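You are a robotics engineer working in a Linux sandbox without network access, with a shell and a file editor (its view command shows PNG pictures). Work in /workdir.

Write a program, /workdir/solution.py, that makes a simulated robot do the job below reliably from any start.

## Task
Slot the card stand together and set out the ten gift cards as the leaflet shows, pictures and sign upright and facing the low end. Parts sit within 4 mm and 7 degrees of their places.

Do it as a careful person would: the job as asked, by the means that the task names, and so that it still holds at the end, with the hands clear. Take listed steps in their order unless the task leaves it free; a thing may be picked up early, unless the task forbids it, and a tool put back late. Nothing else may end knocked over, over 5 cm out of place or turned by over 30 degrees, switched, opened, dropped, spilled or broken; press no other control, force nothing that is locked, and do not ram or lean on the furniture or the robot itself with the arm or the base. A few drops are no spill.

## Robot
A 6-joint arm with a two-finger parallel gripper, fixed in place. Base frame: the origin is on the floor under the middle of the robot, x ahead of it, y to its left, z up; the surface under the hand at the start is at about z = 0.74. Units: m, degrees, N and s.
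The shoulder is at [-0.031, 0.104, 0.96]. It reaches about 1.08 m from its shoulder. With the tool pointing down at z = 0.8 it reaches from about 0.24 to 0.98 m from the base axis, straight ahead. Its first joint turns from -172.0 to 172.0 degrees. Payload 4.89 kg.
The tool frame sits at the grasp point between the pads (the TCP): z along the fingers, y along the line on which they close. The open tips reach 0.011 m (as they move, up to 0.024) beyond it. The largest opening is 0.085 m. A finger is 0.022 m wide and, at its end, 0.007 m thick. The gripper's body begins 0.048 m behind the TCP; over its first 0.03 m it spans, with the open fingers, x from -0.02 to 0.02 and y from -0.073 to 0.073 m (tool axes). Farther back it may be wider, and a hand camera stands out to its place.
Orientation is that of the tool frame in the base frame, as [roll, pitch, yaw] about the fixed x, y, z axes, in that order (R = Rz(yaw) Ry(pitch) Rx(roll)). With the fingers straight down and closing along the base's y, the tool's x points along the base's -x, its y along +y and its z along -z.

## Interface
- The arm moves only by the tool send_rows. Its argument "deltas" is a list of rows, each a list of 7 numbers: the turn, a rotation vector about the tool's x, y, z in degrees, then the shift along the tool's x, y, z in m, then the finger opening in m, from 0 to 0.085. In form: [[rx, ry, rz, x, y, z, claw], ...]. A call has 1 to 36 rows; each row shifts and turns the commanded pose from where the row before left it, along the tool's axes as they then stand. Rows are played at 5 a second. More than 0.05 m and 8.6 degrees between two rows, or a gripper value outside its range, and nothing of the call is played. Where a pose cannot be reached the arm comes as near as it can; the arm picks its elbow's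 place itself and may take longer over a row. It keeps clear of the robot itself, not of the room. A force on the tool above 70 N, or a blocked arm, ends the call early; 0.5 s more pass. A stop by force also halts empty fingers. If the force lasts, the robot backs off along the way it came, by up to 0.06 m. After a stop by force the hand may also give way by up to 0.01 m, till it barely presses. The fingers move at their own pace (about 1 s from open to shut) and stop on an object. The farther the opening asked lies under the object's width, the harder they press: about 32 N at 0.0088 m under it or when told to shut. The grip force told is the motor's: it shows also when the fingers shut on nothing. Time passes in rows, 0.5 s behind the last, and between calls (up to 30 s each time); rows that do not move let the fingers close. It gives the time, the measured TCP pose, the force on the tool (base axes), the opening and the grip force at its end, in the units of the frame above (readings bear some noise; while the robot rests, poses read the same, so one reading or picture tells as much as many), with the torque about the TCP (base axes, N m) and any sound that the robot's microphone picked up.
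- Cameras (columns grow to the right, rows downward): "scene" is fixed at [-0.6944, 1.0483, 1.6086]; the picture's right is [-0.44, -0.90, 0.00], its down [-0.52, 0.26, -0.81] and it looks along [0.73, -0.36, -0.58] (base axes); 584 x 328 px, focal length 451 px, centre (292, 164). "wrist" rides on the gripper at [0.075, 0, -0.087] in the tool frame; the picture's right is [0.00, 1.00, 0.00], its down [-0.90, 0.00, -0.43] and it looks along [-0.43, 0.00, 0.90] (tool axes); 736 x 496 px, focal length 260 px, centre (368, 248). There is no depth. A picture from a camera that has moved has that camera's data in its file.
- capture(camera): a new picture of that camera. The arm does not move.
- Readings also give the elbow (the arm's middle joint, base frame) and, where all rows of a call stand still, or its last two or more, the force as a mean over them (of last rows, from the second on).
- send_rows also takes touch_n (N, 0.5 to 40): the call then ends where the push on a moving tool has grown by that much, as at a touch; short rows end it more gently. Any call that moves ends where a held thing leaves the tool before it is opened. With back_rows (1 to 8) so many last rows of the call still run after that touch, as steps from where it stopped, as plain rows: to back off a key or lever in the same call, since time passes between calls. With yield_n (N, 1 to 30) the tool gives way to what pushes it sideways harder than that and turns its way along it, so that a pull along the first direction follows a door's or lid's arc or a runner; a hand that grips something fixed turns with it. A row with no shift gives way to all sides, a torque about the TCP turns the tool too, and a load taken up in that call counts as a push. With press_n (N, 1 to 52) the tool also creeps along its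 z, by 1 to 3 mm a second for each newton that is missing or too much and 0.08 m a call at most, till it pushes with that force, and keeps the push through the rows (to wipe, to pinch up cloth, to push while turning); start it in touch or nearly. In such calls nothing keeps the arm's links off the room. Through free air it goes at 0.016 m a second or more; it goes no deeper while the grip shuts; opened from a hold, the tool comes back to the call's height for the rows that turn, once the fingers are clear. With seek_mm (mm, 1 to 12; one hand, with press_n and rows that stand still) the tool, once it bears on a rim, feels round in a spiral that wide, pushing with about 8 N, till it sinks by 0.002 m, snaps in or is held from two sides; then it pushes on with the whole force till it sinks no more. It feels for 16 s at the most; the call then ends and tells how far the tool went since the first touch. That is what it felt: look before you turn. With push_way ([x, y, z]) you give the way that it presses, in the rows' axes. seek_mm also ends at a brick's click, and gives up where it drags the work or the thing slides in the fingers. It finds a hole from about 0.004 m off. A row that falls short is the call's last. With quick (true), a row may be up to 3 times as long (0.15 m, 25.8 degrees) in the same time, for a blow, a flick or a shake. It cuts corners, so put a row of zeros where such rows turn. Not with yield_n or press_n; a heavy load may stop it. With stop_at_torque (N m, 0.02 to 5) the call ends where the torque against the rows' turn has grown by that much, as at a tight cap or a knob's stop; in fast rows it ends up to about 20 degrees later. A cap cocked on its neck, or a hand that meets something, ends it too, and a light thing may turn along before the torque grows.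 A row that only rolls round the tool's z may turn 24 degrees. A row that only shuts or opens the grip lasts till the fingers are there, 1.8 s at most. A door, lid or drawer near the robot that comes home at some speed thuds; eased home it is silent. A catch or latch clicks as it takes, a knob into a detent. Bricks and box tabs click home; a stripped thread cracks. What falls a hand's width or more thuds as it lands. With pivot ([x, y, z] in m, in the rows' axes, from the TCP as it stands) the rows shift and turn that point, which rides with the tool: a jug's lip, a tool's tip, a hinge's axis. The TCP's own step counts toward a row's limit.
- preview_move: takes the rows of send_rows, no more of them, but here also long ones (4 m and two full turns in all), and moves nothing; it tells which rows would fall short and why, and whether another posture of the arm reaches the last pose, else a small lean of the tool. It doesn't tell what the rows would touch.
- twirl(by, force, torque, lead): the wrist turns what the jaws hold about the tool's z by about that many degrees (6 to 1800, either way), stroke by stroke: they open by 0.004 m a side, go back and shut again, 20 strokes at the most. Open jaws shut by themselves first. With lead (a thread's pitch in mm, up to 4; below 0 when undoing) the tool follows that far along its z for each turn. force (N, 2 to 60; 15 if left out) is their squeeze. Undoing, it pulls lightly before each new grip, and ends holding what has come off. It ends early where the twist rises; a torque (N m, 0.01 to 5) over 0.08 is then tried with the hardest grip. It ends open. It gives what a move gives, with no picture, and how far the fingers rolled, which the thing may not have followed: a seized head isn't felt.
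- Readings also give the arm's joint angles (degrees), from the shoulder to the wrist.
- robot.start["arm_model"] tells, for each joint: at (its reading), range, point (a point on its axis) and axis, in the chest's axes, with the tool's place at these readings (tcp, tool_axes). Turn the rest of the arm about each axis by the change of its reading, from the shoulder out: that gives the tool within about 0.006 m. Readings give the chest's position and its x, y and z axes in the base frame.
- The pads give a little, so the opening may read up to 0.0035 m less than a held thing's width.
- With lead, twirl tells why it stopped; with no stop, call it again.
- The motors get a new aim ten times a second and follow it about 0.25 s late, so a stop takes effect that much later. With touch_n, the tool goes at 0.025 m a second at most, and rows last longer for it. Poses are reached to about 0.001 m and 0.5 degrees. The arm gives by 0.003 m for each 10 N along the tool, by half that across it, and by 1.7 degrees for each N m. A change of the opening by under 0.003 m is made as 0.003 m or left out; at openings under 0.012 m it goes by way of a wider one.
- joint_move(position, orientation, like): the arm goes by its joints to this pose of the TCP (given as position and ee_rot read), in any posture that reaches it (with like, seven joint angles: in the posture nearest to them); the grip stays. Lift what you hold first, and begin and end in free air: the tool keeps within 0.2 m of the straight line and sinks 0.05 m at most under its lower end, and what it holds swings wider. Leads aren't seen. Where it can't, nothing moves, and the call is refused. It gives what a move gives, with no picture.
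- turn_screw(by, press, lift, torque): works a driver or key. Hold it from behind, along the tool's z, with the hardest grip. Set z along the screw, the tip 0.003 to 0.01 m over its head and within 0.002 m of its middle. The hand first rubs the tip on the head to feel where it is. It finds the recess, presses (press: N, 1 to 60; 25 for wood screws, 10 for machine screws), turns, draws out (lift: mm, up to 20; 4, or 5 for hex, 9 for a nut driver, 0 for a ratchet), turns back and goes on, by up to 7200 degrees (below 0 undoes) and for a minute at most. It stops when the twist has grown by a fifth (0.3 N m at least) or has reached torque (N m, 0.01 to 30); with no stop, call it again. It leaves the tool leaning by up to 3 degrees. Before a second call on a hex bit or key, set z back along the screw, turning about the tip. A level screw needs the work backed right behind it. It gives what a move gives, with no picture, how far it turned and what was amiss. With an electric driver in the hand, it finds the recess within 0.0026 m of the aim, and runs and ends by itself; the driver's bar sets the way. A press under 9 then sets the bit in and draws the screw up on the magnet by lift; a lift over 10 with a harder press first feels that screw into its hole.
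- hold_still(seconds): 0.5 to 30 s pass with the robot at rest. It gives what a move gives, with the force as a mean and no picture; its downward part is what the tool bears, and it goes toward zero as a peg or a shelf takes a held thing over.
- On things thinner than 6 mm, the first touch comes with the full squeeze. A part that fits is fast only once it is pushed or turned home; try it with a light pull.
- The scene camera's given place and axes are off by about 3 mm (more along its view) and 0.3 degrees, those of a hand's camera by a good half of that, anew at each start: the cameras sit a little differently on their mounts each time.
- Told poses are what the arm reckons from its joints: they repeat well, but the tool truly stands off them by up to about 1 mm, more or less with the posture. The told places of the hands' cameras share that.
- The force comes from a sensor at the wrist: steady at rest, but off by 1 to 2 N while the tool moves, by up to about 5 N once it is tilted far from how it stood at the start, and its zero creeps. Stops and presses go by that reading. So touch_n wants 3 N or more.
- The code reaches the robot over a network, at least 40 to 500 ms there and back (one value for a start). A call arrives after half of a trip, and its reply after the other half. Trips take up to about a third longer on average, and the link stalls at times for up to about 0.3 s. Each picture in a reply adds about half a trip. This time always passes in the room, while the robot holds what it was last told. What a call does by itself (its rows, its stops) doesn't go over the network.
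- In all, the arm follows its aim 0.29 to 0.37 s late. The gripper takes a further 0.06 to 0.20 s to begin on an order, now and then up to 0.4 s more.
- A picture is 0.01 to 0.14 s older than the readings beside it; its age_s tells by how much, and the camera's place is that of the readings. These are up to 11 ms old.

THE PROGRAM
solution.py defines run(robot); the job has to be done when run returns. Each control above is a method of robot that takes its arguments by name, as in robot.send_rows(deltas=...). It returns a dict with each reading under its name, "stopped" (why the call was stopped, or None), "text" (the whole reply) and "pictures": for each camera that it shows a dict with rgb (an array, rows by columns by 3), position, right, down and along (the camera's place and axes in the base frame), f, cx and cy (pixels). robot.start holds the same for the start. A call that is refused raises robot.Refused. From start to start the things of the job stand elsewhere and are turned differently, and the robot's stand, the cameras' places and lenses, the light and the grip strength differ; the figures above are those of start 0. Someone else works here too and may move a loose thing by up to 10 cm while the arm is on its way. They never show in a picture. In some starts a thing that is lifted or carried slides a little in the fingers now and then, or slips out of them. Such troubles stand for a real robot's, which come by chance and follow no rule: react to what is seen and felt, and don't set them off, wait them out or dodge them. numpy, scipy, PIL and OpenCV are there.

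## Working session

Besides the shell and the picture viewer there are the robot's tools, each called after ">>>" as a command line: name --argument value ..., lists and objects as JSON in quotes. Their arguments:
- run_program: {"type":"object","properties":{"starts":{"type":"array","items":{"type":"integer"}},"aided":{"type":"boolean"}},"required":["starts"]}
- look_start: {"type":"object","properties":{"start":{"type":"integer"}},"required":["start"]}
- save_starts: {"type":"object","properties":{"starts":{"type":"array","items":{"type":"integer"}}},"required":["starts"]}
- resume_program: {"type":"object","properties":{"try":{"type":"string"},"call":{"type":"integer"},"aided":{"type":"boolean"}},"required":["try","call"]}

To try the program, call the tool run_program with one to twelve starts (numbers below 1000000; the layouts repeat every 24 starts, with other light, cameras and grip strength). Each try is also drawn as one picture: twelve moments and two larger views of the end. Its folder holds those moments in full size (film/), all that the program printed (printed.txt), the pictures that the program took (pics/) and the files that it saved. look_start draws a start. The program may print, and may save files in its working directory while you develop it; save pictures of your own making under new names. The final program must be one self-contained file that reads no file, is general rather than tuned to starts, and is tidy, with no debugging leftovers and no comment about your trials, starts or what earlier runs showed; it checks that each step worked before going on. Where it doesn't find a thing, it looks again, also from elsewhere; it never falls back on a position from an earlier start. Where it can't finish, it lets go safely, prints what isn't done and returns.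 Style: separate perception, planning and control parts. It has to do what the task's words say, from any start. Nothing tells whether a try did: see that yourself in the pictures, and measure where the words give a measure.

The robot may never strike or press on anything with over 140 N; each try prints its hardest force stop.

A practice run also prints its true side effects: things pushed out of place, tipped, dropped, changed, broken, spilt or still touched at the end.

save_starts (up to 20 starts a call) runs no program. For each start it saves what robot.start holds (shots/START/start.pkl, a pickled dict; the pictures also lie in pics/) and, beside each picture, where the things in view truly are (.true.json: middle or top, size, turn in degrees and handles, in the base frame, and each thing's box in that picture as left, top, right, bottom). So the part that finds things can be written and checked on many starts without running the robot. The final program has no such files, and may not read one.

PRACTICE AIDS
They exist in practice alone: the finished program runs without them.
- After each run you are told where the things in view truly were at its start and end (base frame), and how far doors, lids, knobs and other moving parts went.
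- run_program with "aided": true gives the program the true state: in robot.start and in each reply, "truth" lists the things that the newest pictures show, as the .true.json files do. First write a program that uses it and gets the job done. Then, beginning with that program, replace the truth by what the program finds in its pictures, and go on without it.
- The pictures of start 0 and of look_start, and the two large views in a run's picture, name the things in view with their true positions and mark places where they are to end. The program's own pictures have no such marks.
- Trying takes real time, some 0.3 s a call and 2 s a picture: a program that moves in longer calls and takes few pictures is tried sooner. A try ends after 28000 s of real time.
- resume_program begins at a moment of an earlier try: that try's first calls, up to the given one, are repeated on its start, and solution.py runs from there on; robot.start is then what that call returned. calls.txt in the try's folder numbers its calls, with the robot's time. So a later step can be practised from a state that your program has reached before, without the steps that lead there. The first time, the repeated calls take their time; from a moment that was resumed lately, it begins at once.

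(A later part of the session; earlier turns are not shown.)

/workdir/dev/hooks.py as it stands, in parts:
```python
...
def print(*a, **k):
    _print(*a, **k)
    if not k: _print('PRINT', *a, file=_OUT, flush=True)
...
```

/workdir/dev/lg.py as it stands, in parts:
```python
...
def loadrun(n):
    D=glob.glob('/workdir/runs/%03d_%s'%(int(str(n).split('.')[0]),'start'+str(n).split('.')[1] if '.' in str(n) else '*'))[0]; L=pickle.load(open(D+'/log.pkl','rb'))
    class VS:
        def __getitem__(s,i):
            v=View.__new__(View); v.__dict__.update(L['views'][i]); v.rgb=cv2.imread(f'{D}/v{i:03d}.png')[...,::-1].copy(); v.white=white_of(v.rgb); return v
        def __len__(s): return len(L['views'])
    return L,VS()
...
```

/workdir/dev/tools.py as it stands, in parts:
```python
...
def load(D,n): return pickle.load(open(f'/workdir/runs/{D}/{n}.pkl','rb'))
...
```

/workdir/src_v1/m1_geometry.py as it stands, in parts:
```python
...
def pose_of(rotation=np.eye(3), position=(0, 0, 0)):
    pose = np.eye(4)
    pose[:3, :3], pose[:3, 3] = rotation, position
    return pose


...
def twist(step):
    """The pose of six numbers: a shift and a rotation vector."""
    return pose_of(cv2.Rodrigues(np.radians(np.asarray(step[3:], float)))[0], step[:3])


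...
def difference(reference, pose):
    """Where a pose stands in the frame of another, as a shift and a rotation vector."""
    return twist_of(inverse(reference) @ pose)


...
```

```bash
cd /workdir/dev && python3 - <<'E'
from lg import *
L,V=loadrun('17.5'); st=pickle.load(open('../shots/5/start.pkl','rb'))
P=lambda o:pose_of(Rotation.from_euler('xyz',o['ee_rot'],degrees=True).as_matrix(),np.array(o['position'])*1000)
aim=P(st); k=0
for n,a,o in L['calls'][:75]:
    if n!='send_rows': continue
    for r in a['deltas']: aim=aim@twist(np.r_[np.array(r[3:6])*1000,r[:3]])
    if o['stopped']: aim=P(o)
    p=P(o); print(len(a['deltas']),'T' if 'touch_n' in a else ' ',p[:3,3]-aim[:3,3],difference(aim,p)[3:],np.array(o['wrist_force']).round(0))
E
```

```text
9   [-0.1   0.26  0.21] [-0.1  0.   0.3] [0. 0. 0.]
14   [0.   0.44 0.21] [-0.29 -0.01 -0.11] [0. 0. 0.]
16   [-0.28  0.38  0.34] [ 0.01  0.14 -0.03] [ 0. -0.  0.]
6   [-0.23  0.12  0.19] [-0.11  0.06 -0.04] [-0.  1. -0.]
15   [ 0.04  0.59 -0.2 ] [-0.05  0.11  0.06] [0. 1. 0.]
21   [ 0.09  0.39 -0.35] [0.12 0.14 0.15] [ 0.  1. -0.]
26   [0.05 0.12 0.22] [ 0.1   0.06 -0.12] [-1.  0.  0.]
21   [-0.34  0.39  0.24] [-0.25 -0.01  0.16] [-0.  1.  1.]
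11 T [-0.27  0.37  0.14] [-0.41  0.09  0.17] [0. 1. 0.]
1   [-0.27  0.47  0.24] [-0.11 -0.21  0.17] [-0.  0.  1.]
6   [-0.45  0.29 -0.16] [-0.01 -0.21  0.17] [-0.  1. -1.]
12   [0.38 0.34 0.3 ] [ 0.1  -0.14  0.02] [-1.  0. -0.]
12   [ 0.07  0.06 -0.34] [ 0.12 -0.14  0.02] [0. 0. 0.]
5   [ 0.16 -0.03  0.46] [ 0.13 -0.15  0.01] [-0.  0.  0.]
10 T [ 0.11  0.61 -0.14] [ 0.15 -0.16 -0.  ] [-0.  1.  0.]
5 T [0.21 0.61 0.36] [ 0.15 -0.16 -0.  ] [0. 0. 0.]
5 T [ 0.4   0.21 -0.34] [ 0.15 -0.16 -0.  ] [-0.  0.  0.]
5 T [0.5  0.31 2.06] [ 0.05 -0.06 -0.1 ] [-0.  0.  4.]
4 T [0.5  0.31 0.26] [ 0.15 -0.16 -0.  ] [-0.  0.  1.]
1   [0.5  0.31 0.26] [ 0.15 -0.16 -0.  ] [-0.  0.  1.]
6   [ 0.3   0.05 -0.04] [ 0.15 -0.16 -0.  ] [ 0.  0. -0.]
34   [ 0.14  0.03 -0.02] [-0.06 -0.2   0.07] [-0.  0.  0.]
11 T [-0.08  0.6   0.08] [0.18 0.07 0.24] [-0.  1.  1.]
1   [-0.08  0.6   0.08] [0.18 0.07 0.14] [-1.  1.  1.]
6   [-0.02  0.64 -0.42] [0.18 0.07 0.14] [-0.  0. -1.]
12   [ 0.3   0.48 -0.13] [-0.12 -0.06 -0.14] [-0.  0. -1.]
12   [-0.18  0.29 -0.32] [-0.24 -0.09 -0.17] [-0.  1. -0.]
5   [-0.56  0.36  0.28] [-0.27 -0.11 -0.2 ] [-0.  1.  0.]
10 T [ 0.56  0.29 -0.22] [-0.3  -0.13 -0.23] [0. 0. 0.]
5 T [ 0.46  0.48 -0.22] [-0.3  -0.13 -0.23] [-0.  1. -0.]
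5 T [0.26 0.28 0.48] [-0.3  -0.13 -0.23] [-0.  1.  0.]
5 T [0.35 0.38 1.88] [-0.2  -0.03 -0.23] [-1. -0.  5.]
4 T [0.35 0.38 0.08] [-0.3  -0.03 -0.23] [-0.  0.  1.]
1   [0.35 0.38 0.08] [-0.3  -0.03 -0.23] [-0.  0.  0.]
6   [-0.29  0.61  0.08] [-0.3  -0.03 -0.23] [-0.  1. -0.]
17   [0.03 0.11 0.12] [ 0.07  0.11 -0.02] [-1.  1.  0.]
9   [-0.27  0.16 -0.36] [0.21 0.   0.01] [-0.  1.  0.]
11 T [-0.4   0.22  0.24] [0.25 0.   0.02] [-0.  1.  0.]
1   [-0.3   0.52 -0.66] [0.25 0.   0.02] [-0.  1.  0.]
7   [-0.46  0.18 -0.06] [0.25 0.   0.02] [ 0.  1. -1.]
19   [ 0.16  0.47 -0.38] [-0.    0.13 -0.04] [ 0.  0. -0.]
19   [-0.41  0.25 -0.59] [-0.01  0.13 -0.04] [-0.  1.  0.]
5   [-0.07  0.17 -0.19] [-0.01  0.15 -0.04] [-0.  0.  0.]
10 T [-0.27  0.17  0.01] [-0.01  0.16 -0.04] [-0.  1.  0.]
5 T [-0.17  0.67 -0.19] [-0.01  0.16 -0.04] [0. 1. 0.]
5 T [ 0.13  0.56 -0.39] [-0.01  0.16 -0.04] [-0.  1.  0.]
5 T [0.23 0.36 0.01] [-0.01  0.16 -0.04] [-0.  0.  0.]
5 T [-0.07  0.46 -0.19] [-0.01  0.16 -0.04] [-0.  0.  0.]
5 T [-0.06  0.66  1.01] [-0.01  0.16 -0.04] [-0.  0.  3.]
5 T [0.14 0.76 3.51] [-0.01  0.26 -0.04] [-2. -1.  9.]
5 T [ 0.14  0.76 -0.19] [-0.01  0.16 -0.04] [-1.  0.  0.]
1   [ 0.14  0.76 -0.19] [-0.01  0.16 -0.04] [-0.  0.  0.]
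6   [-0.18  0.29 -0.09] [-0.01  0.16 -0.04] [ 0.  0. -1.]
7   [ 0.42  0.35 -0.78] [-0.    0.19 -0.  ] [ 0.  1. -0.]
9   [-0.4   0.22 -0.01] [ 0.18 -0.28 -0.12] [-0.  0. -0.]
```

```bash
cd /workdir; ls; wc -l src/*.py dev/*.py; cat build.sh; cat src/m1_geometry.py src/m2_kit.py
```

```text
__pycache__
build.sh
dev
pics
runs
sheet.py
shots
solution.py
src
src_v1
start0
tab.py
view
   106 src/m1_geometry.py
   172 src/m2_kit.py
   330 src/m3_perception.py
   280 src/m4_planning.py
    85 src/m5_control.py
   254 src/m6_job.py
    88 dev/ba.py
   973 dev/core.py
    58 dev/exp1.py
    61 dev/exp2.py
    27 dev/fit1.py
    22 dev/fit2.py
    10 dev/fit3.py
    71 dev/hooks.py
    13 dev/leafpos.py
    42 dev/lg.py
    50 dev/lib0.py
    10 dev/m2.py
    10 dev/mont.py
     8 dev/ov.py
    13 dev/plot.py
     6 dev/resume.py
     2 dev/resume_state.py
     1 dev/start6.py
    34 dev/t_col.py
    30 dev/t_col2.py
    18 dev/t_drop.py
    19 dev/t_faces.py
    24 dev/t_inhand.py
    16 dev/t_inhand2.py
    21 dev/t_inhand3.py
    26 dev/t_plan.py
    15 dev/t_rails.py
    13 dev/t_tray.py
     7 dev/tail_level.py
    30 dev/tail_slips.py
    26 dev/tools.py
  2971 total
#!/bin/bash
# usage: build.sh [tail files...]
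cd /workdir; cat src/m[1-5]*.py > dev/core.py; cat dev/core.py "$@" > solution.py; python3 -m py_compile solution.py
"""Builds the gift card stand of the leaflet and fills it.

Lengths are in mm and angles in degrees; a pose is a 4 x 4 matrix.  The kit's frame has its origin
on the middle of the base board's top, x to the right and y toward the stand's high end.
"""
import functools
import itertools

import cv2
import numpy as np
from scipy.ndimage import gaussian_filter1d, map_coordinates
from scipy.optimize import linear_sum_assignment
from scipy.spatial.transform import Rotation

# ======================================================================================
# Geometry
# ======================================================================================

X, Y, Z = np.eye(3)


def pose_of(rotation=np.eye(3), position=(0, 0, 0)):
    pose = np.eye(4)
    pose[:3, :3], pose[:3, 3] = rotation, position
    return pose


def shift(x=0.0, y=0.0, z=0.0):
    return pose_of(position=(x, y, z))


def turn(axis, angle):
    return twist(np.r_[0, 0, 0, axis * angle])


def twist(step):
    """The pose of six numbers: a shift and a rotation vector."""
    return pose_of(cv2.Rodrigues(np.radians(np.asarray(step[3:], float)))[0], step[:3])


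def twist_of(pose):
    return np.r_[pose[:3, 3], Rotation.from_matrix(pose[:3, :3]).as_rotvec(degrees=True)]


def inverse(pose):
    return pose_of(pose[:3, :3].T, -pose[:3, :3].T @ pose[:3, 3])


def apply(pose, points):
    return np.asarray(points, float) @ pose[:3, :3].T + pose[:3, 3]


def difference(reference, pose):
    """Where a pose stands in the frame of another, as a shift and a rotation vector."""
    return twist_of(inverse(reference) @ pose)


def heading(pose):
    return np.degrees(np.arctan2(pose[1, 0], pose[0, 0]))


def wrap(angle):
    return (angle + 180.0) % 360.0 - 180.0


def box(x, y, z):
    """An axis-parallel box from its three ranges, as its lowest and highest corner."""
    return np.sort(np.array([x, y, z], float), axis=1).T


def hidden(eye, points, solids):
    """Which points are behind one of the solids (pairs of a pose and its boxes), seen from eye."""
    covered = np.zeros(len(points), bool)
    for pose, boxes in solids:
        local = inverse(pose)
        origin = apply(local, eye)
        ray = (apply(local, points) - origin)[:, None, :] + 1e-9
        near, far = (boxes[:, 0] + 0.1 - origin) / ray, (boxes[:, 1] - 0.1 - origin) / ray
        enter, leave = np.minimum(near, far).max(2), np.maximum(near, far).min(2)
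        covered |= ((enter < leave) & (enter < 1) & (leave > 0)).any(1)
    return covered


def clearance(points, solids):
    """The least distance from the points to the solids near them; below zero inside one."""
    least = np.inf
    for pose, boxes in solids:
        local = apply(inverse(pose), points)
        near = (boxes[:, 0] < local.max(0) + 20).all(1) & (boxes[:, 1] > local.min(0) - 20).all(1)
        for low, high in boxes[near]:
            outside = np.maximum(low - local, local - high)
            least = min(least, (np.linalg.norm(np.maximum(outside, 0), axis=1) + np.minimum(outside.max(1), 0)).min())
    return least


def skin(solids, spacing):
    """Points all over the faces of the solids."""
    points = []
    for pose, boxes in solids:
        for low, high in boxes:
            ticks = [np.linspace(a, b, int(np.ceil((b - a) / spacing)) + 1) for a, b in zip(low, high)]
            grid = np.stack(np.meshgrid(*ticks), -1).reshape(-1, 3)
            points.append(apply(pose, grid[((grid == low) | (grid == high)).any(1)]))
    return np.concatenate(points)


# ======================================================================================
# The kit: its parts, its tray and its leaflet
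# ======================================================================================

class Shape:
    """A rigid body: boxes that fill it, and the edges by which it is recognised.

    An edge is (start, end, inward, contrast).  Inward points into the face that the edge bounds;
    contrast is 1 where that face is the brighter side, -1 where it is darker, 0 if either.
    """

    def __init__(self, boxes, edges=()):
        self.boxes, self.edges = np.array(boxes, float), list(edges)
        self.start, self.end, self.inward, self.contrast = (
            np.array([edge[i] for edge in edges], float) for i in range(4))


def outline(corners, normal, contrast):
    """The edges of a face whose corners run anticlockwise about its normal."""
    corners = np.array(corners, float)
    return [(a, b, np.cross(normal, b - a) / np.linalg.norm(b - a), contrast)
            for a, b in zip(corners, np.roll(corners, -1, axis=0))]


def rectangle(x, y, z, length, width, contrast):
    corners = [(x + i * length / 2, y + j * width / 2, z) for i, j in ((-1, -1), (1, -1), (1, 1), (-1, 1))]
    return outline(corners, Z, contrast)


def plate_edges(profile, thickness):
    """The edges of a plate that stands in the x-z plane."""
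    front = [(x, -thickness / 2, z) for x, z in profile]
    back = [(x, thickness / 2, z) for x, z in profile]
    across = [(a, b, Z, 0) for a, b in zip(front, back)]
    return outline(front, -Y, 0) + outline(back[::-1], Y, 0) + across


def plain_plate(width, thickness, height):
    profile = [(-width / 2, 0), (width / 2, 0), (width / 2, height), (-width / 2, height)]
    return Shape([box((-width / 2, width / 2), (-thickness / 2, thickness / 2), (0, height))],
                 plate_edges(profile, thickness))


PLATE = 6.0                         # thickness of the sides and the sign
SIDE_X, SIDE_Y, SIGN_Y = 100.0, 11.0, -74.0     # the board's slots
TAB_LENGTH, TAB_DEPTH = 90.0, 8.5
STEPS = ((-47.0, 18.0), (0.0, 60.0), (47.0, 102.0))     # middle and height of each step
NOTCH_WIDTH, NOTCH_DEPTH = 25.0, 6.0                    # in each step
RAIL_LENGTH, RAIL_WIDTH, RAIL_HEIGHT, RAIL_NOTCH = 286.0, 24.0, 20.0, 4.0
SLOT_PITCH, SLOT_LENGTH, SLOT_MOUTH, SLOT_DEPTH = 69.0, 66.0, 5.5, 13.0
SOCKET_X, SOCKET_WIDTH, SOCKET_DEPTH = 127.0, 8.8, 13.0
CARD_WIDTH, CARD_THICKNESS, CARD_HEIGHT = 64.0, 2.2, 89.0
SIGN_LENGTH, SIGN_HEIGHT, SIGN_DEPTH = 160.0, 34.0, 9.0
STEM = 7.8
MAT_Z, TABLE_Z = -12.0, -27.0
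MAT_X, MAT_Y = (-394.0, 394.0), (-204.0, 86.0)
SURFACE_HEIGHT = 740.0              # the table's top in the base frame, roughly


def board_shape():
    edges = rectangle(0, 0, 0, 250, 172, 1) + rectangle(0, SIGN_Y, 0, 161.3, 7.2, -1)
    for x in (-SIDE_X, SIDE_X):
        edges += rectangle(x, SIDE_Y, 0, 7.1, 91.3, -1)
    return Shape([box((-125, 125), (-86, 86), (MAT_Z, 0))], edges)


def side_shape():
    """Origin in the middle of the shoulder over the tab, x toward the high end."""
    ends, half = (-70.0, -23.3, 23.3, 70.0), PLATE / 2
    boxes = [box((-TAB_LENGTH / 2, TAB_LENGTH / 2), (-half, half), (-TAB_DEPTH, 1))]
    top = []
    for (middle, height), low, high in zip(STEPS, ends, ends[1:]):
        left, right, floor = middle - NOTCH_WIDTH / 2, middle + NOTCH_WIDTH / 2, height - NOTCH_DEPTH
        top += [(low, height), (left, height), (left, floor), (right, floor), (right, height), (high, height)]
        boxes += [box((low, ends[-1]), (-half, half), (0, floor)), box((low, left), (-half, half), (0, height)),
                  box((right, ends[-1]), (-half, half), (0, height))]
    tab = TAB_LENGTH / 2
    bottom = [(ends[0], 0), (-tab, 0), (-tab, -TAB_DEPTH), (tab, -TAB_DEPTH), (tab, 0), (ends[-1], 0)]
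    return Shape(boxes, plate_edges(bottom + top[::-1], PLATE))


def slot_places(count):
    return (np.arange(count) - (count - 1) / 2) * SLOT_PITCH


def rail_shape(slots, sockets):
    """Origin in the middle of the top face, x along the rail."""
    edges = rectangle(0, 0, 0, RAIL_LENGTH, RAIL_WIDTH, 1)
    for x in slot_places(slots):
        edges += rectangle(x, 0, 0, SLOT_LENGTH, SLOT_MOUTH, -1)
    for x in (-SOCKET_X, SOCKET_X) if sockets else ():
        edges += rectangle(x, 0, 0, SOCKET_WIDTH, SOCKET_WIDTH, -1)
    half_length, half_width = RAIL_LENGTH / 2, RAIL_WIDTH / 2
    return Shape([box((-half_length, half_length), (-half_width, half_width), (-RAIL_HEIGHT, 0))], edges)


def topper_shape():
    """Origin under the stem, the wings along x."""
    wing = [(4, 56.5), (7, 53.7), (10.5, 52.8), (14.5, 54.5), (17.2, 59), (17.4, 64), (15.7, 69), (20.3, 77.5),
            (21.7, 82.5), (20, 87), (16.5, 88.5), (10, 85.8), (5, 80.5), (1.5, 75)]
    stem = plain_plate(STEM, STEM, 64.5)
    wings = plate_edges(wing + [(-x, z) for x, z in wing[::-1]], PLATE)
    half = PLATE / 2
    boxes = [stem.boxes[0], box((-15.5, 15.5), (-half, half), (56.5, 75))]
    boxes += [box((8 * side, 19.5 * side), (-half, half), (76, 84)) for side in (-1, 1)]
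    return Shape(boxes, stem.edges + [edge for edge in wings[:-2 * len(wing)] if edge[0][0] * edge[1][0] > 0])


BOARD, SIDE, TOPPER = board_shape(), side_shape(), topper_shape()
CARD = plain_plate(CARD_WIDTH, CARD_THICKNESS, CARD_HEIGHT)
SIGN = plain_plate(SIGN_LENGTH, PLATE, SIGN_HEIGHT)
RAIL_HOLES = {"socket rail": (3, True), "four slot rail": (4, False), "three slot rail": (3, False)}
RAILS = {name: rail_shape(*holes) for name, holes in RAIL_HOLES.items()}

# The tray's holders, as the poses of the parts that stand in them.
SIDE_HOLDERS = (shift(-88, -164.5, 0), shift(88, -164.5, 0) @ turn(Z, 180))
CARD_HOLDERS = tuple(shift(x, -183 + 62 * row, -9) for x in (-235, -335) for row in range(5))
TOPPER_HOLDERS = (shift(368.6, 11, -9), shift(368.6, 72, -9))
SIGN_HOLDER = shift(370, -121.7, -9) @ turn(Z, -90)
TRAY = Shape(
    [box((MAT_X[0] - 6, MAT_X[1] + 6), (MAT_Y[0] - 6, MAT_Y[1] + 6), (TABLE_Z, MAT_Z)),
     box((-135, 135), (-20, 20), (MAT_Z, -2)), box((-20, 20), (-96, 96), (MAT_Z, -2)),
     box((358, 382), (-210, -32), (MAT_Z, 0))]
    + [box((x - 54, x + 54), (-177, -152), (MAT_Z, 0)) for x in (-88, 88)]
    + [box((-378, -193), (y - 10, y + 10), (MAT_Z, 0)) for y in range(-183, 66, 62)]
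    + [box((356, 381), (y - 12.5, y + 12.5), (MAT_Z, 4)) for y in (11, 72)]
    + [box((-260, 260), (y, y + 50), (TABLE_Z, y - 120)) for y in range(140, 400, 50)])

# The leaflet's steps 3 to 8: the rails from the top step down, and their cards from left to right.
LEAFLET = (("socket rail", ("red", "black", "white")),
           ("four slot rail", ("blue", "purple", "orange", "teal")),
           ("three slot rail", ("pink", "green", "yellow")))
COLOURS = {"red": (0.63, 0.25, 0.23), "black": (0.19, 0.19, 0.19), "white": (0.72, 0.72, 0.71),
           "blue": (0.38, 0.51, 0.69), "purple": (0.49, 0.38, 0.61), "orange": (0.76, 0.48, 0.25),
           "teal": (0.27, 0.60, 0.60), "pink": (0.77, 0.57, 0.62), "green": (0.42, 0.53, 0.38),
           "yellow": (0.81, 0.71, 0.31)}


# ======================================================================================
# The gripper
# ======================================================================================

FINGERS_DOWN = turn(X, 180)


def tip_reach(opening):
    """How far the finger tips stand beyond the TCP."""
    return np.sqrt(57.5 ** 2 - (opening / 2 - 5.5) ** 2) - 33.3


def link(start, end, half_width, radius):
    """A bar of the finger linkage between two joints (y, z)."""
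    run = np.subtract(end, start)
    pose = shift(0, *start) @ turn(X, np.degrees(np.arctan2(run[1], run[0])))
    return pose, box((-half_width, half_width), (-radius, np.linalg.norm(run) + radius), (-radius, radius))[None]


def gripper_solids(tool, opening):
    face, tip = opening / 2, tip_reach(opening)
    swing = np.arcsin((face - 5.5) / 57.5)
    elbow = (30.6 + 31.7 * np.cos(0.58 - swing), -83.5 + 31.7 * np.sin(0.58 - swing))
    finger = [(np.eye(4), np.array([box((-11, 11), (face, face + 7.5), (tip - 38, tip)),
                                    box((-8, 8), (face, face + 14), (tip - 48, tip - 6))])),
              link((face + 7.5, tip - 44), (13, -77), 19.5, 6.5),
              link((face + 25.5, tip - 51), elbow, 14, 5.5), link(elbow, (30, -83), 8, 8)]
    solids = [(tool @ turn(Z, angle) @ pose, boxes) for angle in (0, 180) for pose, boxes in finger]
    return solids + [(tool, np.array([box((-20, 20), (-24, 24), (-70, -48)), box((-38, 38), (-42, 42), (-240, -66))]))]


CAMERA_HOUSING = box((38, 100), (-22, 22), (-125, -75))[None]
```

```bash
cd /workdir; cat src/m3_perception.py
```

```text
# ======================================================================================
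# Perception: cameras and the fitting of shapes to pictures
# ======================================================================================

LINEAR_LIGHT = (np.arange(256, dtype=np.float32) / 255) ** 2.2


def white_of(rgb):
    """The colour of white in a picture: that of its bright, nearly grey parts."""
    colours = rgb[::3, ::3].reshape(-1, 3).astype(np.float32) + 1
    greyish = colours[(colours.min(1) > 0.78 * colours.max(1)) & (colours.min(1) > 70)]
    if len(greyish) < 200:
        return np.full(3, np.percentile(colours, 90))
    return np.median(greyish[greyish.sum(1) >= np.percentile(greyish.sum(1), 40)], axis=0)


class View:
    """A picture with its camera's pose; for the hand's camera also the tool's pose and opening."""

    def __init__(self, picture, tool=None, opening=None):
        self.rgb = np.ascontiguousarray(picture["rgb"][..., :3], np.uint8)
        axes = np.stack([picture["right"], picture["down"], picture["along"]], axis=1)
        self.camera = pose_of(Rotation.from_matrix(axes).as_matrix(), np.array(picture["position"]) * 1000)
        self.focal, self.centre = picture["f"], np.array([picture["cx"], picture["cy"]]) - 0.5
        self.tool, self.opening, self.white = tool, opening, white_of(self.rgb)

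    def project(self, points, camera=None):
        """The pixels and depths of points of the base frame."""
        local = apply(inverse(self.camera if camera is None else camera), points)
        depth = local[..., 2]
        return self.focal * local[..., :2] / np.maximum(depth, 1.0)[..., None] + self.centre, depth

    def shows(self, points, solids=(), margin=6):
        """Which points lie in the picture, with neither the gripper nor the solids in front."""
        pixels, depth = self.project(points)
        seen = (depth > 20) & (pixels > margin).all(-1) & (pixels < 2 * self.centre - margin).all(-1)
        solids = list(solids)
        if self.tool is not None:
            padding = np.array([[-1.5], [1.5]])
            solids += [(pose, boxes + padding) for pose, boxes in gripper_solids(self.tool, self.opening)]
        seen[seen] = ~hidden(self.camera[:3, 3], points[seen], solids)
        return seen

    def colours(self, pixels):
        """The picture between its pixels, in linear light."""
        light = LINEAR_LIGHT[self.rgb]
        where = [pixels[..., 1], pixels[..., 0]]
        return np.stack([map_coordinates(light[..., c], where, order=1, mode="nearest") for c in range(3)], -1)

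    def shades(self, points):
        """The colours seen at points of the base frame, with white as 1."""
        return self.colours(self.project(points)[0]) ** (1 / 2.2) * 255 / self.white

    def plan(self, frame, x_range, y_range, cell):
        """The picture redrawn on the x-y plane of a frame, and which of its cells are in sight."""
        x, y = np.meshgrid(np.arange(*x_range, cell), np.arange(*y_range, cell))
        points = apply(frame, np.stack([x, y, np.zeros_like(x)], -1))
        pixels = self.project(points)[0].astype(np.float32)
        image = cv2.remap(self.rgb, pixels[..., 0], pixels[..., 1], cv2.INTER_LINEAR).astype(np.float32)
        coarse = points[::4, ::4]
        seen = self.shows(coarse.reshape(-1, 3), margin=2).reshape(coarse.shape[:2]).astype(np.uint8)
        seen = cv2.resize(cv2.erode(seen, np.ones((3, 3))), None, fx=4, fy=4, interpolation=cv2.INTER_NEAREST)
        return image, seen[:x.shape[0], :x.shape[1]] > 0


class EdgeMarks:
    """Points along those edges of a shape that a view should show."""

    def __init__(self, view, shape, pose, solids, spacing=6.0):
        length = np.linalg.norm(shape.end - shape.start, axis=1)
        depth = np.maximum(view.project(apply(pose, (shape.start + shape.end) / 2))[1], 80)
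        counts = np.maximum(np.round(length * view.focal / depth / spacing), 1).astype(int)
        edge = np.repeat(np.arange(len(counts)), counts)
        share = np.concatenate([(np.arange(n) + 0.5) / n for n in counts])
        run = (shape.end - shape.start)[edge] / length[edge, None]
        points = shape.start[edge] + run * (share * length[edge])[:, None]
        pixels = view.project(apply(pose, points))[0]
        along = view.project(apply(pose, points + run))[0] - pixels
        scale = np.linalg.norm(along, axis=1) + 1e-9
        across = np.stack([along[:, 1], -along[:, 0]], 1) / scale[:, None]
        inward = view.project(apply(pose, points + shape.inward[edge]))[0] - pixels
        across *= np.where((across * inward).sum(1) < 0, -1, 1)[:, None]
        keep = np.minimum(share, 1 - share) * length[edge] * scale > 1.5
        keep &= view.shows(apply(pose, points), [*solids, (pose, shape.boxes)])
        self.view, self.edge, self.points, self.pixels = view, edge[keep], points[keep], pixels[keep]
        self.across, self.contrast = across[keep], shape.contrast[edge][keep]
        self.axis = np.abs(run[keep]).argmax(1)

    def match(self, reach):
        """Finds, within reach pixels across each edge, the step in the picture that it belongs to."""
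        offsets = np.arange(-reach - 2, reach + 2.01, 0.25)
        along = self.across[:, ::-1] * (1, -1)
        probes = (self.pixels[:, None, None] + self.across[:, None, None] * offsets[:, None, None]
                  + along[:, None, None] * np.array([-1.0, 0.0, 1.0])[:, None])
        profile = self.view.colours(probes).mean(2)
        slope = gaussian_filter1d(profile, 2.5, axis=1, order=1) * 4
        steepness = np.linalg.norm(slope, axis=2)
        steepness *= self.contrast[:, None] * slope[..., 0] >= 0
        level = np.linalg.norm(gaussian_filter1d(profile, 4, axis=1), axis=2)
        strength = (steepness / (level + 0.03))[:, 1:-1]
        peak = (steepness[:, 1:-1] >= steepness[:, :-2]) & (steepness[:, 1:-1] > steepness[:, 2:])
        peak &= (np.abs(offsets[1:-1]) <= reach) & (strength > 0.05)
        merit = peak * np.sqrt(strength) * np.exp(-0.5 * (offsets[1:-1] / (0.7 * reach)) ** 2)
        best, rows = merit.argmax(1) + 1, np.arange(len(merit))
        before, at, after = (steepness[rows, best + i] for i in (-1, 0, 1))
        offset = offsets[best] + 0.125 * (before - after) / np.minimum(before - 2 * at + after, -1e-9)
        self.found = merit.any(1)
        self.target = self.pixels + self.across * np.where(self.found, offset, 0)[:, None]
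        return self

    def misfit(self, pose, camera=None):
        """How far, in pixels, each point of the shape at this pose is from its matched step."""
        pixels = self.view.project(apply(pose, self.points), camera)[0]
        return np.where(self.found, ((pixels - self.target) * self.across).sum(1), 9.0)


def robust_solve(misfit, start, spread, tolerance):
    """Gauss-Newton on pixel misfits, with a prior of the given spread around zero on each unknown."""
    values, noise = np.array(start, float), 0.5
    for _ in range(6):
        residual = misfit(values)
        jacobian = np.stack([(misfit(values + 0.01 * e) - residual) / 0.01 for e in np.eye(len(values))], 1)
        weighted = jacobian.T / (1 + (residual / tolerance) ** 2) / noise ** 2
        normal = weighted @ jacobian + np.diag(1 / spread ** 2)
        values -= np.linalg.solve(normal, weighted @ residual + values / spread ** 2)
    return values


class Fit:
    """A shape's pose as found in pictures, with the share of its edge points that bear it out."""

    def __init__(self, pose, marks):
        self.pose, self.marks = pose, marks
        agree = np.concatenate([np.abs(m.misfit(pose)) < 0.9 for m in marks])
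        self.count = len(agree)
        axis = np.concatenate([m.axis for m in marks])
        groups = [agree[axis == i] for i in range(3)]
        self.support = min((group.mean() for group in groups if len(group) >= 7), default=0.0)
        self.groups = [(int(group.sum()), len(group)) for group in groups]


def fit_shape(views, shape, guess, spread, solids=(), reaches=(5, 3, 2, 2), start=None, pivot=(0, 0, 0)):
    """Moves a shape from the guess (or from start) until its edges lie on those of the pictures.

    spread tells how far off the guess may be, along and about the shape's axes through pivot.
    """
    base, back = guess @ shift(*pivot), shift(*-np.array(pivot, float))
    values = np.zeros(6) if start is None else difference(base, start @ shift(*pivot))
    for reach in reaches:
        marks = [EdgeMarks(view, shape, base @ twist(values) @ back, solids).match(reach) for view in views]
        values = robust_solve(lambda v: np.concatenate([m.misfit(base @ twist(v) @ back) for m in marks]),
                              values, np.array(spread, float), reach / 5)
    return Fit(base @ twist(values) @ back, marks)


def search_shape(view, shape, guess, moves, solids=(), blur=1.2):
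    """Of the poses guess @ move, the one at which the shape's edges meet the most contrast."""
    marks = EdgeMarks(view, shape, guess, solids, spacing=8.0)
    if len(marks.points) < 8:
        return guess
    image = cv2.GaussianBlur(np.log(view.rgb + np.float32(25)), (0, 0), blur)
    slope_x, slope_y = (cv2.Sobel(image, cv2.CV_32F, i, 1 - i) * blur / 8 for i in (1, 0))
    scores = []
    for move in moves:
        pixels = view.project(apply(guess @ move, marks.points))[0]
        column, row = np.clip(np.round(pixels), 0, 2 * view.centre - 1).astype(int).T
        slope = slope_x[row, column] * marks.across[:, :1] + slope_y[row, column] * marks.across[:, 1:]
        steepness = np.linalg.norm(slope, axis=1) * (marks.contrast * slope[:, 0] >= 0)
        scores.append(np.mean(steepness / (steepness + 0.12)))
    return guess @ moves[int(np.argmax(scores))]


def grid_of_moves(pivot=(0, 0, 0), **ranges):
    """All combinations of shifts x, y, z and turns rx, ry, rz, each given as (limit, step)."""
    ticks = [np.arange(-ranges[k][0], ranges[k][0] + 1e-6, ranges[k][1]) if k in ranges else [0.0]
             for k in ("x", "y", "z", "rx", "ry", "rz")]
    there = shift(*pivot)
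    back = inverse(there)
    return [there @ twist(step) @ back for step in itertools.product(*ticks)]


def calibrate(views, board, solids):
    """The board's pose and the error of the hand camera's mount, from views at several angles."""
    told = [view.camera for view in views]
    spread = np.array([20, 20, 20, 0.02, 0.02, 5, 1.5, 1.5, 2.0, 0.2, 0.2, 0.2])
    values = np.zeros(12)
    for reach in (7, 5, 3, 2, 2):
        marks = [EdgeMarks(view, BOARD, board @ twist(values[:6]), solids).match(reach) for view in views]

        def misfit(v):
            return np.concatenate([m.misfit(board @ twist(v[:6]), camera @ twist(v[6:]))
                                   for m, camera in zip(marks, told)])

        values = robust_solve(misfit, values, spread, reach / 5)
        for view, camera in zip(views, told):
            view.camera = camera @ twist(values[6:])
    return Fit(board @ twist(values[:6]), marks), twist(values[6:])


# ======================================================================================
# Perception: finding things without a good guess
# ======================================================================================

def match_turned(image, template, anchor, angles):
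    """Correlates an image with a template at each angle: the best score and angle of each cell.

    anchor is the template's cell (column, row) that the result refers to.
    """
    radius = int(np.hypot(*np.maximum(anchor, np.subtract(template.shape[::-1], anchor)))) + 1
    best, best_angle = np.full(image.shape, -np.inf, np.float32), np.zeros(image.shape)
    for angle in angles:
        matrix = cv2.getRotationMatrix2D(tuple(map(float, anchor)), -float(angle), 1.0)
        matrix[:, 2] += radius - np.array(anchor)
        kernel = cv2.warpAffine(template, matrix, (2 * radius + 1, 2 * radius + 1))
        score = cv2.filter2D(image, -1, kernel, borderType=cv2.BORDER_CONSTANT)
        best_angle[score > best] = angle
        best = np.maximum(best, score)
    return best, best_angle


def find_tray(views):
    """The kit's frame, roughly, from the green mat with the board on it; and how well it matches."""
    cell, extent = 6.0, (-1200.0, 1200.0)
    level = shift(z=SURFACE_HEIGHT - TABLE_Z + MAT_Z)
    votes, counts = 0.0, 0.0
    for view in views:
        image, seen = view.plan(level, extent, extent, cell)
        red, green, blue = np.moveaxis(image / view.white + 0.02, -1, 0)
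        mat = (green > 1.08 * red) & (blue < 1.08 * green) & (blue > 0.95 * red) & (green > 0.2)
        votes, counts = votes + np.where(mat, 1.0, -0.2) * seen, counts + seen
    x, y = np.meshgrid(np.arange(-450, 451, cell), np.arange(-258, 145, cell))
    on_mat = (x > MAT_X[0]) & (x < MAT_X[1]) & (y > MAT_Y[0]) & (y < MAT_Y[1])
    on_board = (np.abs(x) < 125) & (np.abs(y) < 86)
    template = np.where(on_board, -2.0, np.where(on_mat, 1.0, -1.0)).astype(np.float32)
    template = (template - template.mean()) / (on_mat & ~on_board).sum()
    image = (votes / np.maximum(counts, 1)).astype(np.float32)
    score, angle = match_turned(image, template, (450 / cell, 258 / cell), np.arange(0, 360, 3))
    row, column = np.unravel_index(score.argmax(), score.shape)
    origin = shift(extent[0] + column * cell, extent[0] + row * cell, SURFACE_HEIGHT - TABLE_Z)
    return origin @ turn(Z, angle[row, column]), score.max()


def find_board(view, guess):
    coarse = search_shape(view, BOARD, guess, grid_of_moves(x=(36, 4), y=(36, 4), rz=(6, 1.5)), blur=2.5)
    return fit_shape([view], BOARD, coarse, (10, 10, 10, 0.05, 0.05, 3), reaches=(8, 5, 3, 2))



def is_wood(colours):
    """Which colours, with white as 1, are those of the pale wood's lit faces."""
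    red, green, blue = np.moveaxis(colours + 0.02, -1, 0)
    return (red > 1.25 * blue) & (red > green) & (red < 1.5 * green) & (red > 0.4)


def read_rail(view, pose, names, solids):
    """Which rail lies along the pose's x axis, and where: the best (agreement, name, pose).

    The rails are told apart by the dark slots and sockets on their middle line.
    """
    along = np.arange(-260.0, 260.1)
    points = apply(pose, [[(x, y, 0) for y in (-8.5, -1.5, 0.0, 1.5, 8.5)] for x in along])
    seen = view.shows(points.reshape(-1, 3), solids).reshape(-1, 5).all(1)
    colours = view.shades(points)
    wood, light = is_wood(colours[:, [0, 4]]).mean(1), colours.sum(-1)
    dimming = 1 - light[:, 1:4].min(1) / (light[:, [0, 4]].min(1) + 0.01)
    dark, black = np.clip((dimming - 0.03) / 0.2, 0, 1), np.clip((dimming - 0.15) / 0.3, 0, 1)
    x = np.abs(np.arange(-160.0, 160.1))
    inside, best = x < RAIL_LENGTH / 2, (0.0, None, pose)
    for name in names:
        slots, sockets = RAIL_HOLES[name]
        slot = (np.abs(x[:, None] - slot_places(slots)) < SLOT_LENGTH / 2).any(1)
        socket = sockets & (np.abs(x - SOCKET_X) < SOCKET_WIDTH / 2)
        wrong = sum(np.correlate(found * seen, expected * 1.0) for found, expected in (
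            (1 - wood, inside), (wood, ~inside), (1 - dark, slot), (1 - black, socket), (black, inside & ~slot & ~socket)))
        visible = np.correlate(seen * 1.0, np.ones_like(x))
        agreement = (1 - wrong / np.maximum(visible, 1)) * (visible > 200)
        place = agreement.argmax()
        best = max(best, (agreement[place], name, pose @ shift(place - 100.0)), key=lambda entry: entry[0])
    return best


def find_rails(view, kit, names, solids):
    """The poses of the rails that lie on the mat in a view, by name."""
    cell, x_range, y_range = 3.0, (-450.0, 600.0), (-420.0, 270.0)
    level = kit @ shift(z=MAT_Z + RAIL_HEIGHT)
    image, seen = view.plan(level, x_range, y_range, cell)
    wood = np.where(seen, is_wood(image / view.white), 0.3).astype(np.float32)
    x, y = np.meshgrid(np.arange(-156, 157, cell), np.arange(-27, 28, cell))
    inside = (np.abs(x) < RAIL_LENGTH / 2) & (np.abs(y) < RAIL_WIDTH / 2)
    template = np.where(inside, 1 / inside.sum(), -1 / (~inside).sum()).astype(np.float32)
    score, angle = match_turned(wood, template, (156 / cell, 27 / cell), np.arange(0, 180, 2))
    found, moves, shape = [], grid_of_moves(y=(9, 1), rz=(2.5, 0.5)), RAILS["three slot rail"]
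    while score.max() > 0.25 and len(found) < 8:
        row, column = np.unravel_index(score.argmax(), score.shape)
        guess = level @ shift(x_range[0] + column * cell, y_range[0] + row * cell) @ turn(Z, angle[row, column])
        run = turn(Z, angle[row, column])[:2, 0] * RAIL_LENGTH / 2 / cell
        cv2.line(score, *(np.round((column, row) + sign * run).astype(int).tolist() for sign in (-1, 1)), 0.0, 12)
        found.append(read_rail(view, search_shape(view, shape, guess, moves, solids), names, solids))
    rails = {}
    found.sort(key=lambda entry: entry[0])
    for agreement, name, pose in found:
        if agreement > 0.8:
            fit = fit_shape([view], RAILS[name], pose, (3, 2, 0.3, 0.2, 0.05, 1), solids, reaches=(3, 2, 2))
            if fit.support > 0.65:
                rails[name] = fit.pose
    return rails


def face_colours(view, pose, x_range, z_range, solids):
    """The colours, with white as 1, of what a view shows of a part of a plate's face."""
    x, z = np.meshgrid(np.linspace(*x_range, 15), np.linspace(*z_range, 15))
    points = apply(pose, np.stack([x, np.zeros_like(x), z], -1).reshape(-1, 3))
    return view.shades(points[view.shows(points, solids)])


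def name_cards(view, poses, solids):
    """The colour's name of each card that stands at one of the poses, and the worst mismatch."""
    costs = []
    for pose in poses:
        others = [(other, CARD.boxes) for other in poses if other is not pose]
        shades = face_colours(view, pose, (-26, 26), (74, 84), [*solids, *others])
        if not len(shades):
            return None, np.inf
        ratio = np.log((np.median(shades, axis=0) + 0.1) / (np.array(list(COLOURS.values())) + 0.1))
        brightness = ratio.mean(1)
        costs.append(np.hypot(np.linalg.norm(ratio - brightness[:, None], axis=1), 0.3 * brightness))
    cards, colours = linear_sum_assignment(np.square(costs))
    return [list(COLOURS)[i] for i in colours], np.array(costs)[cards, colours].max()
```

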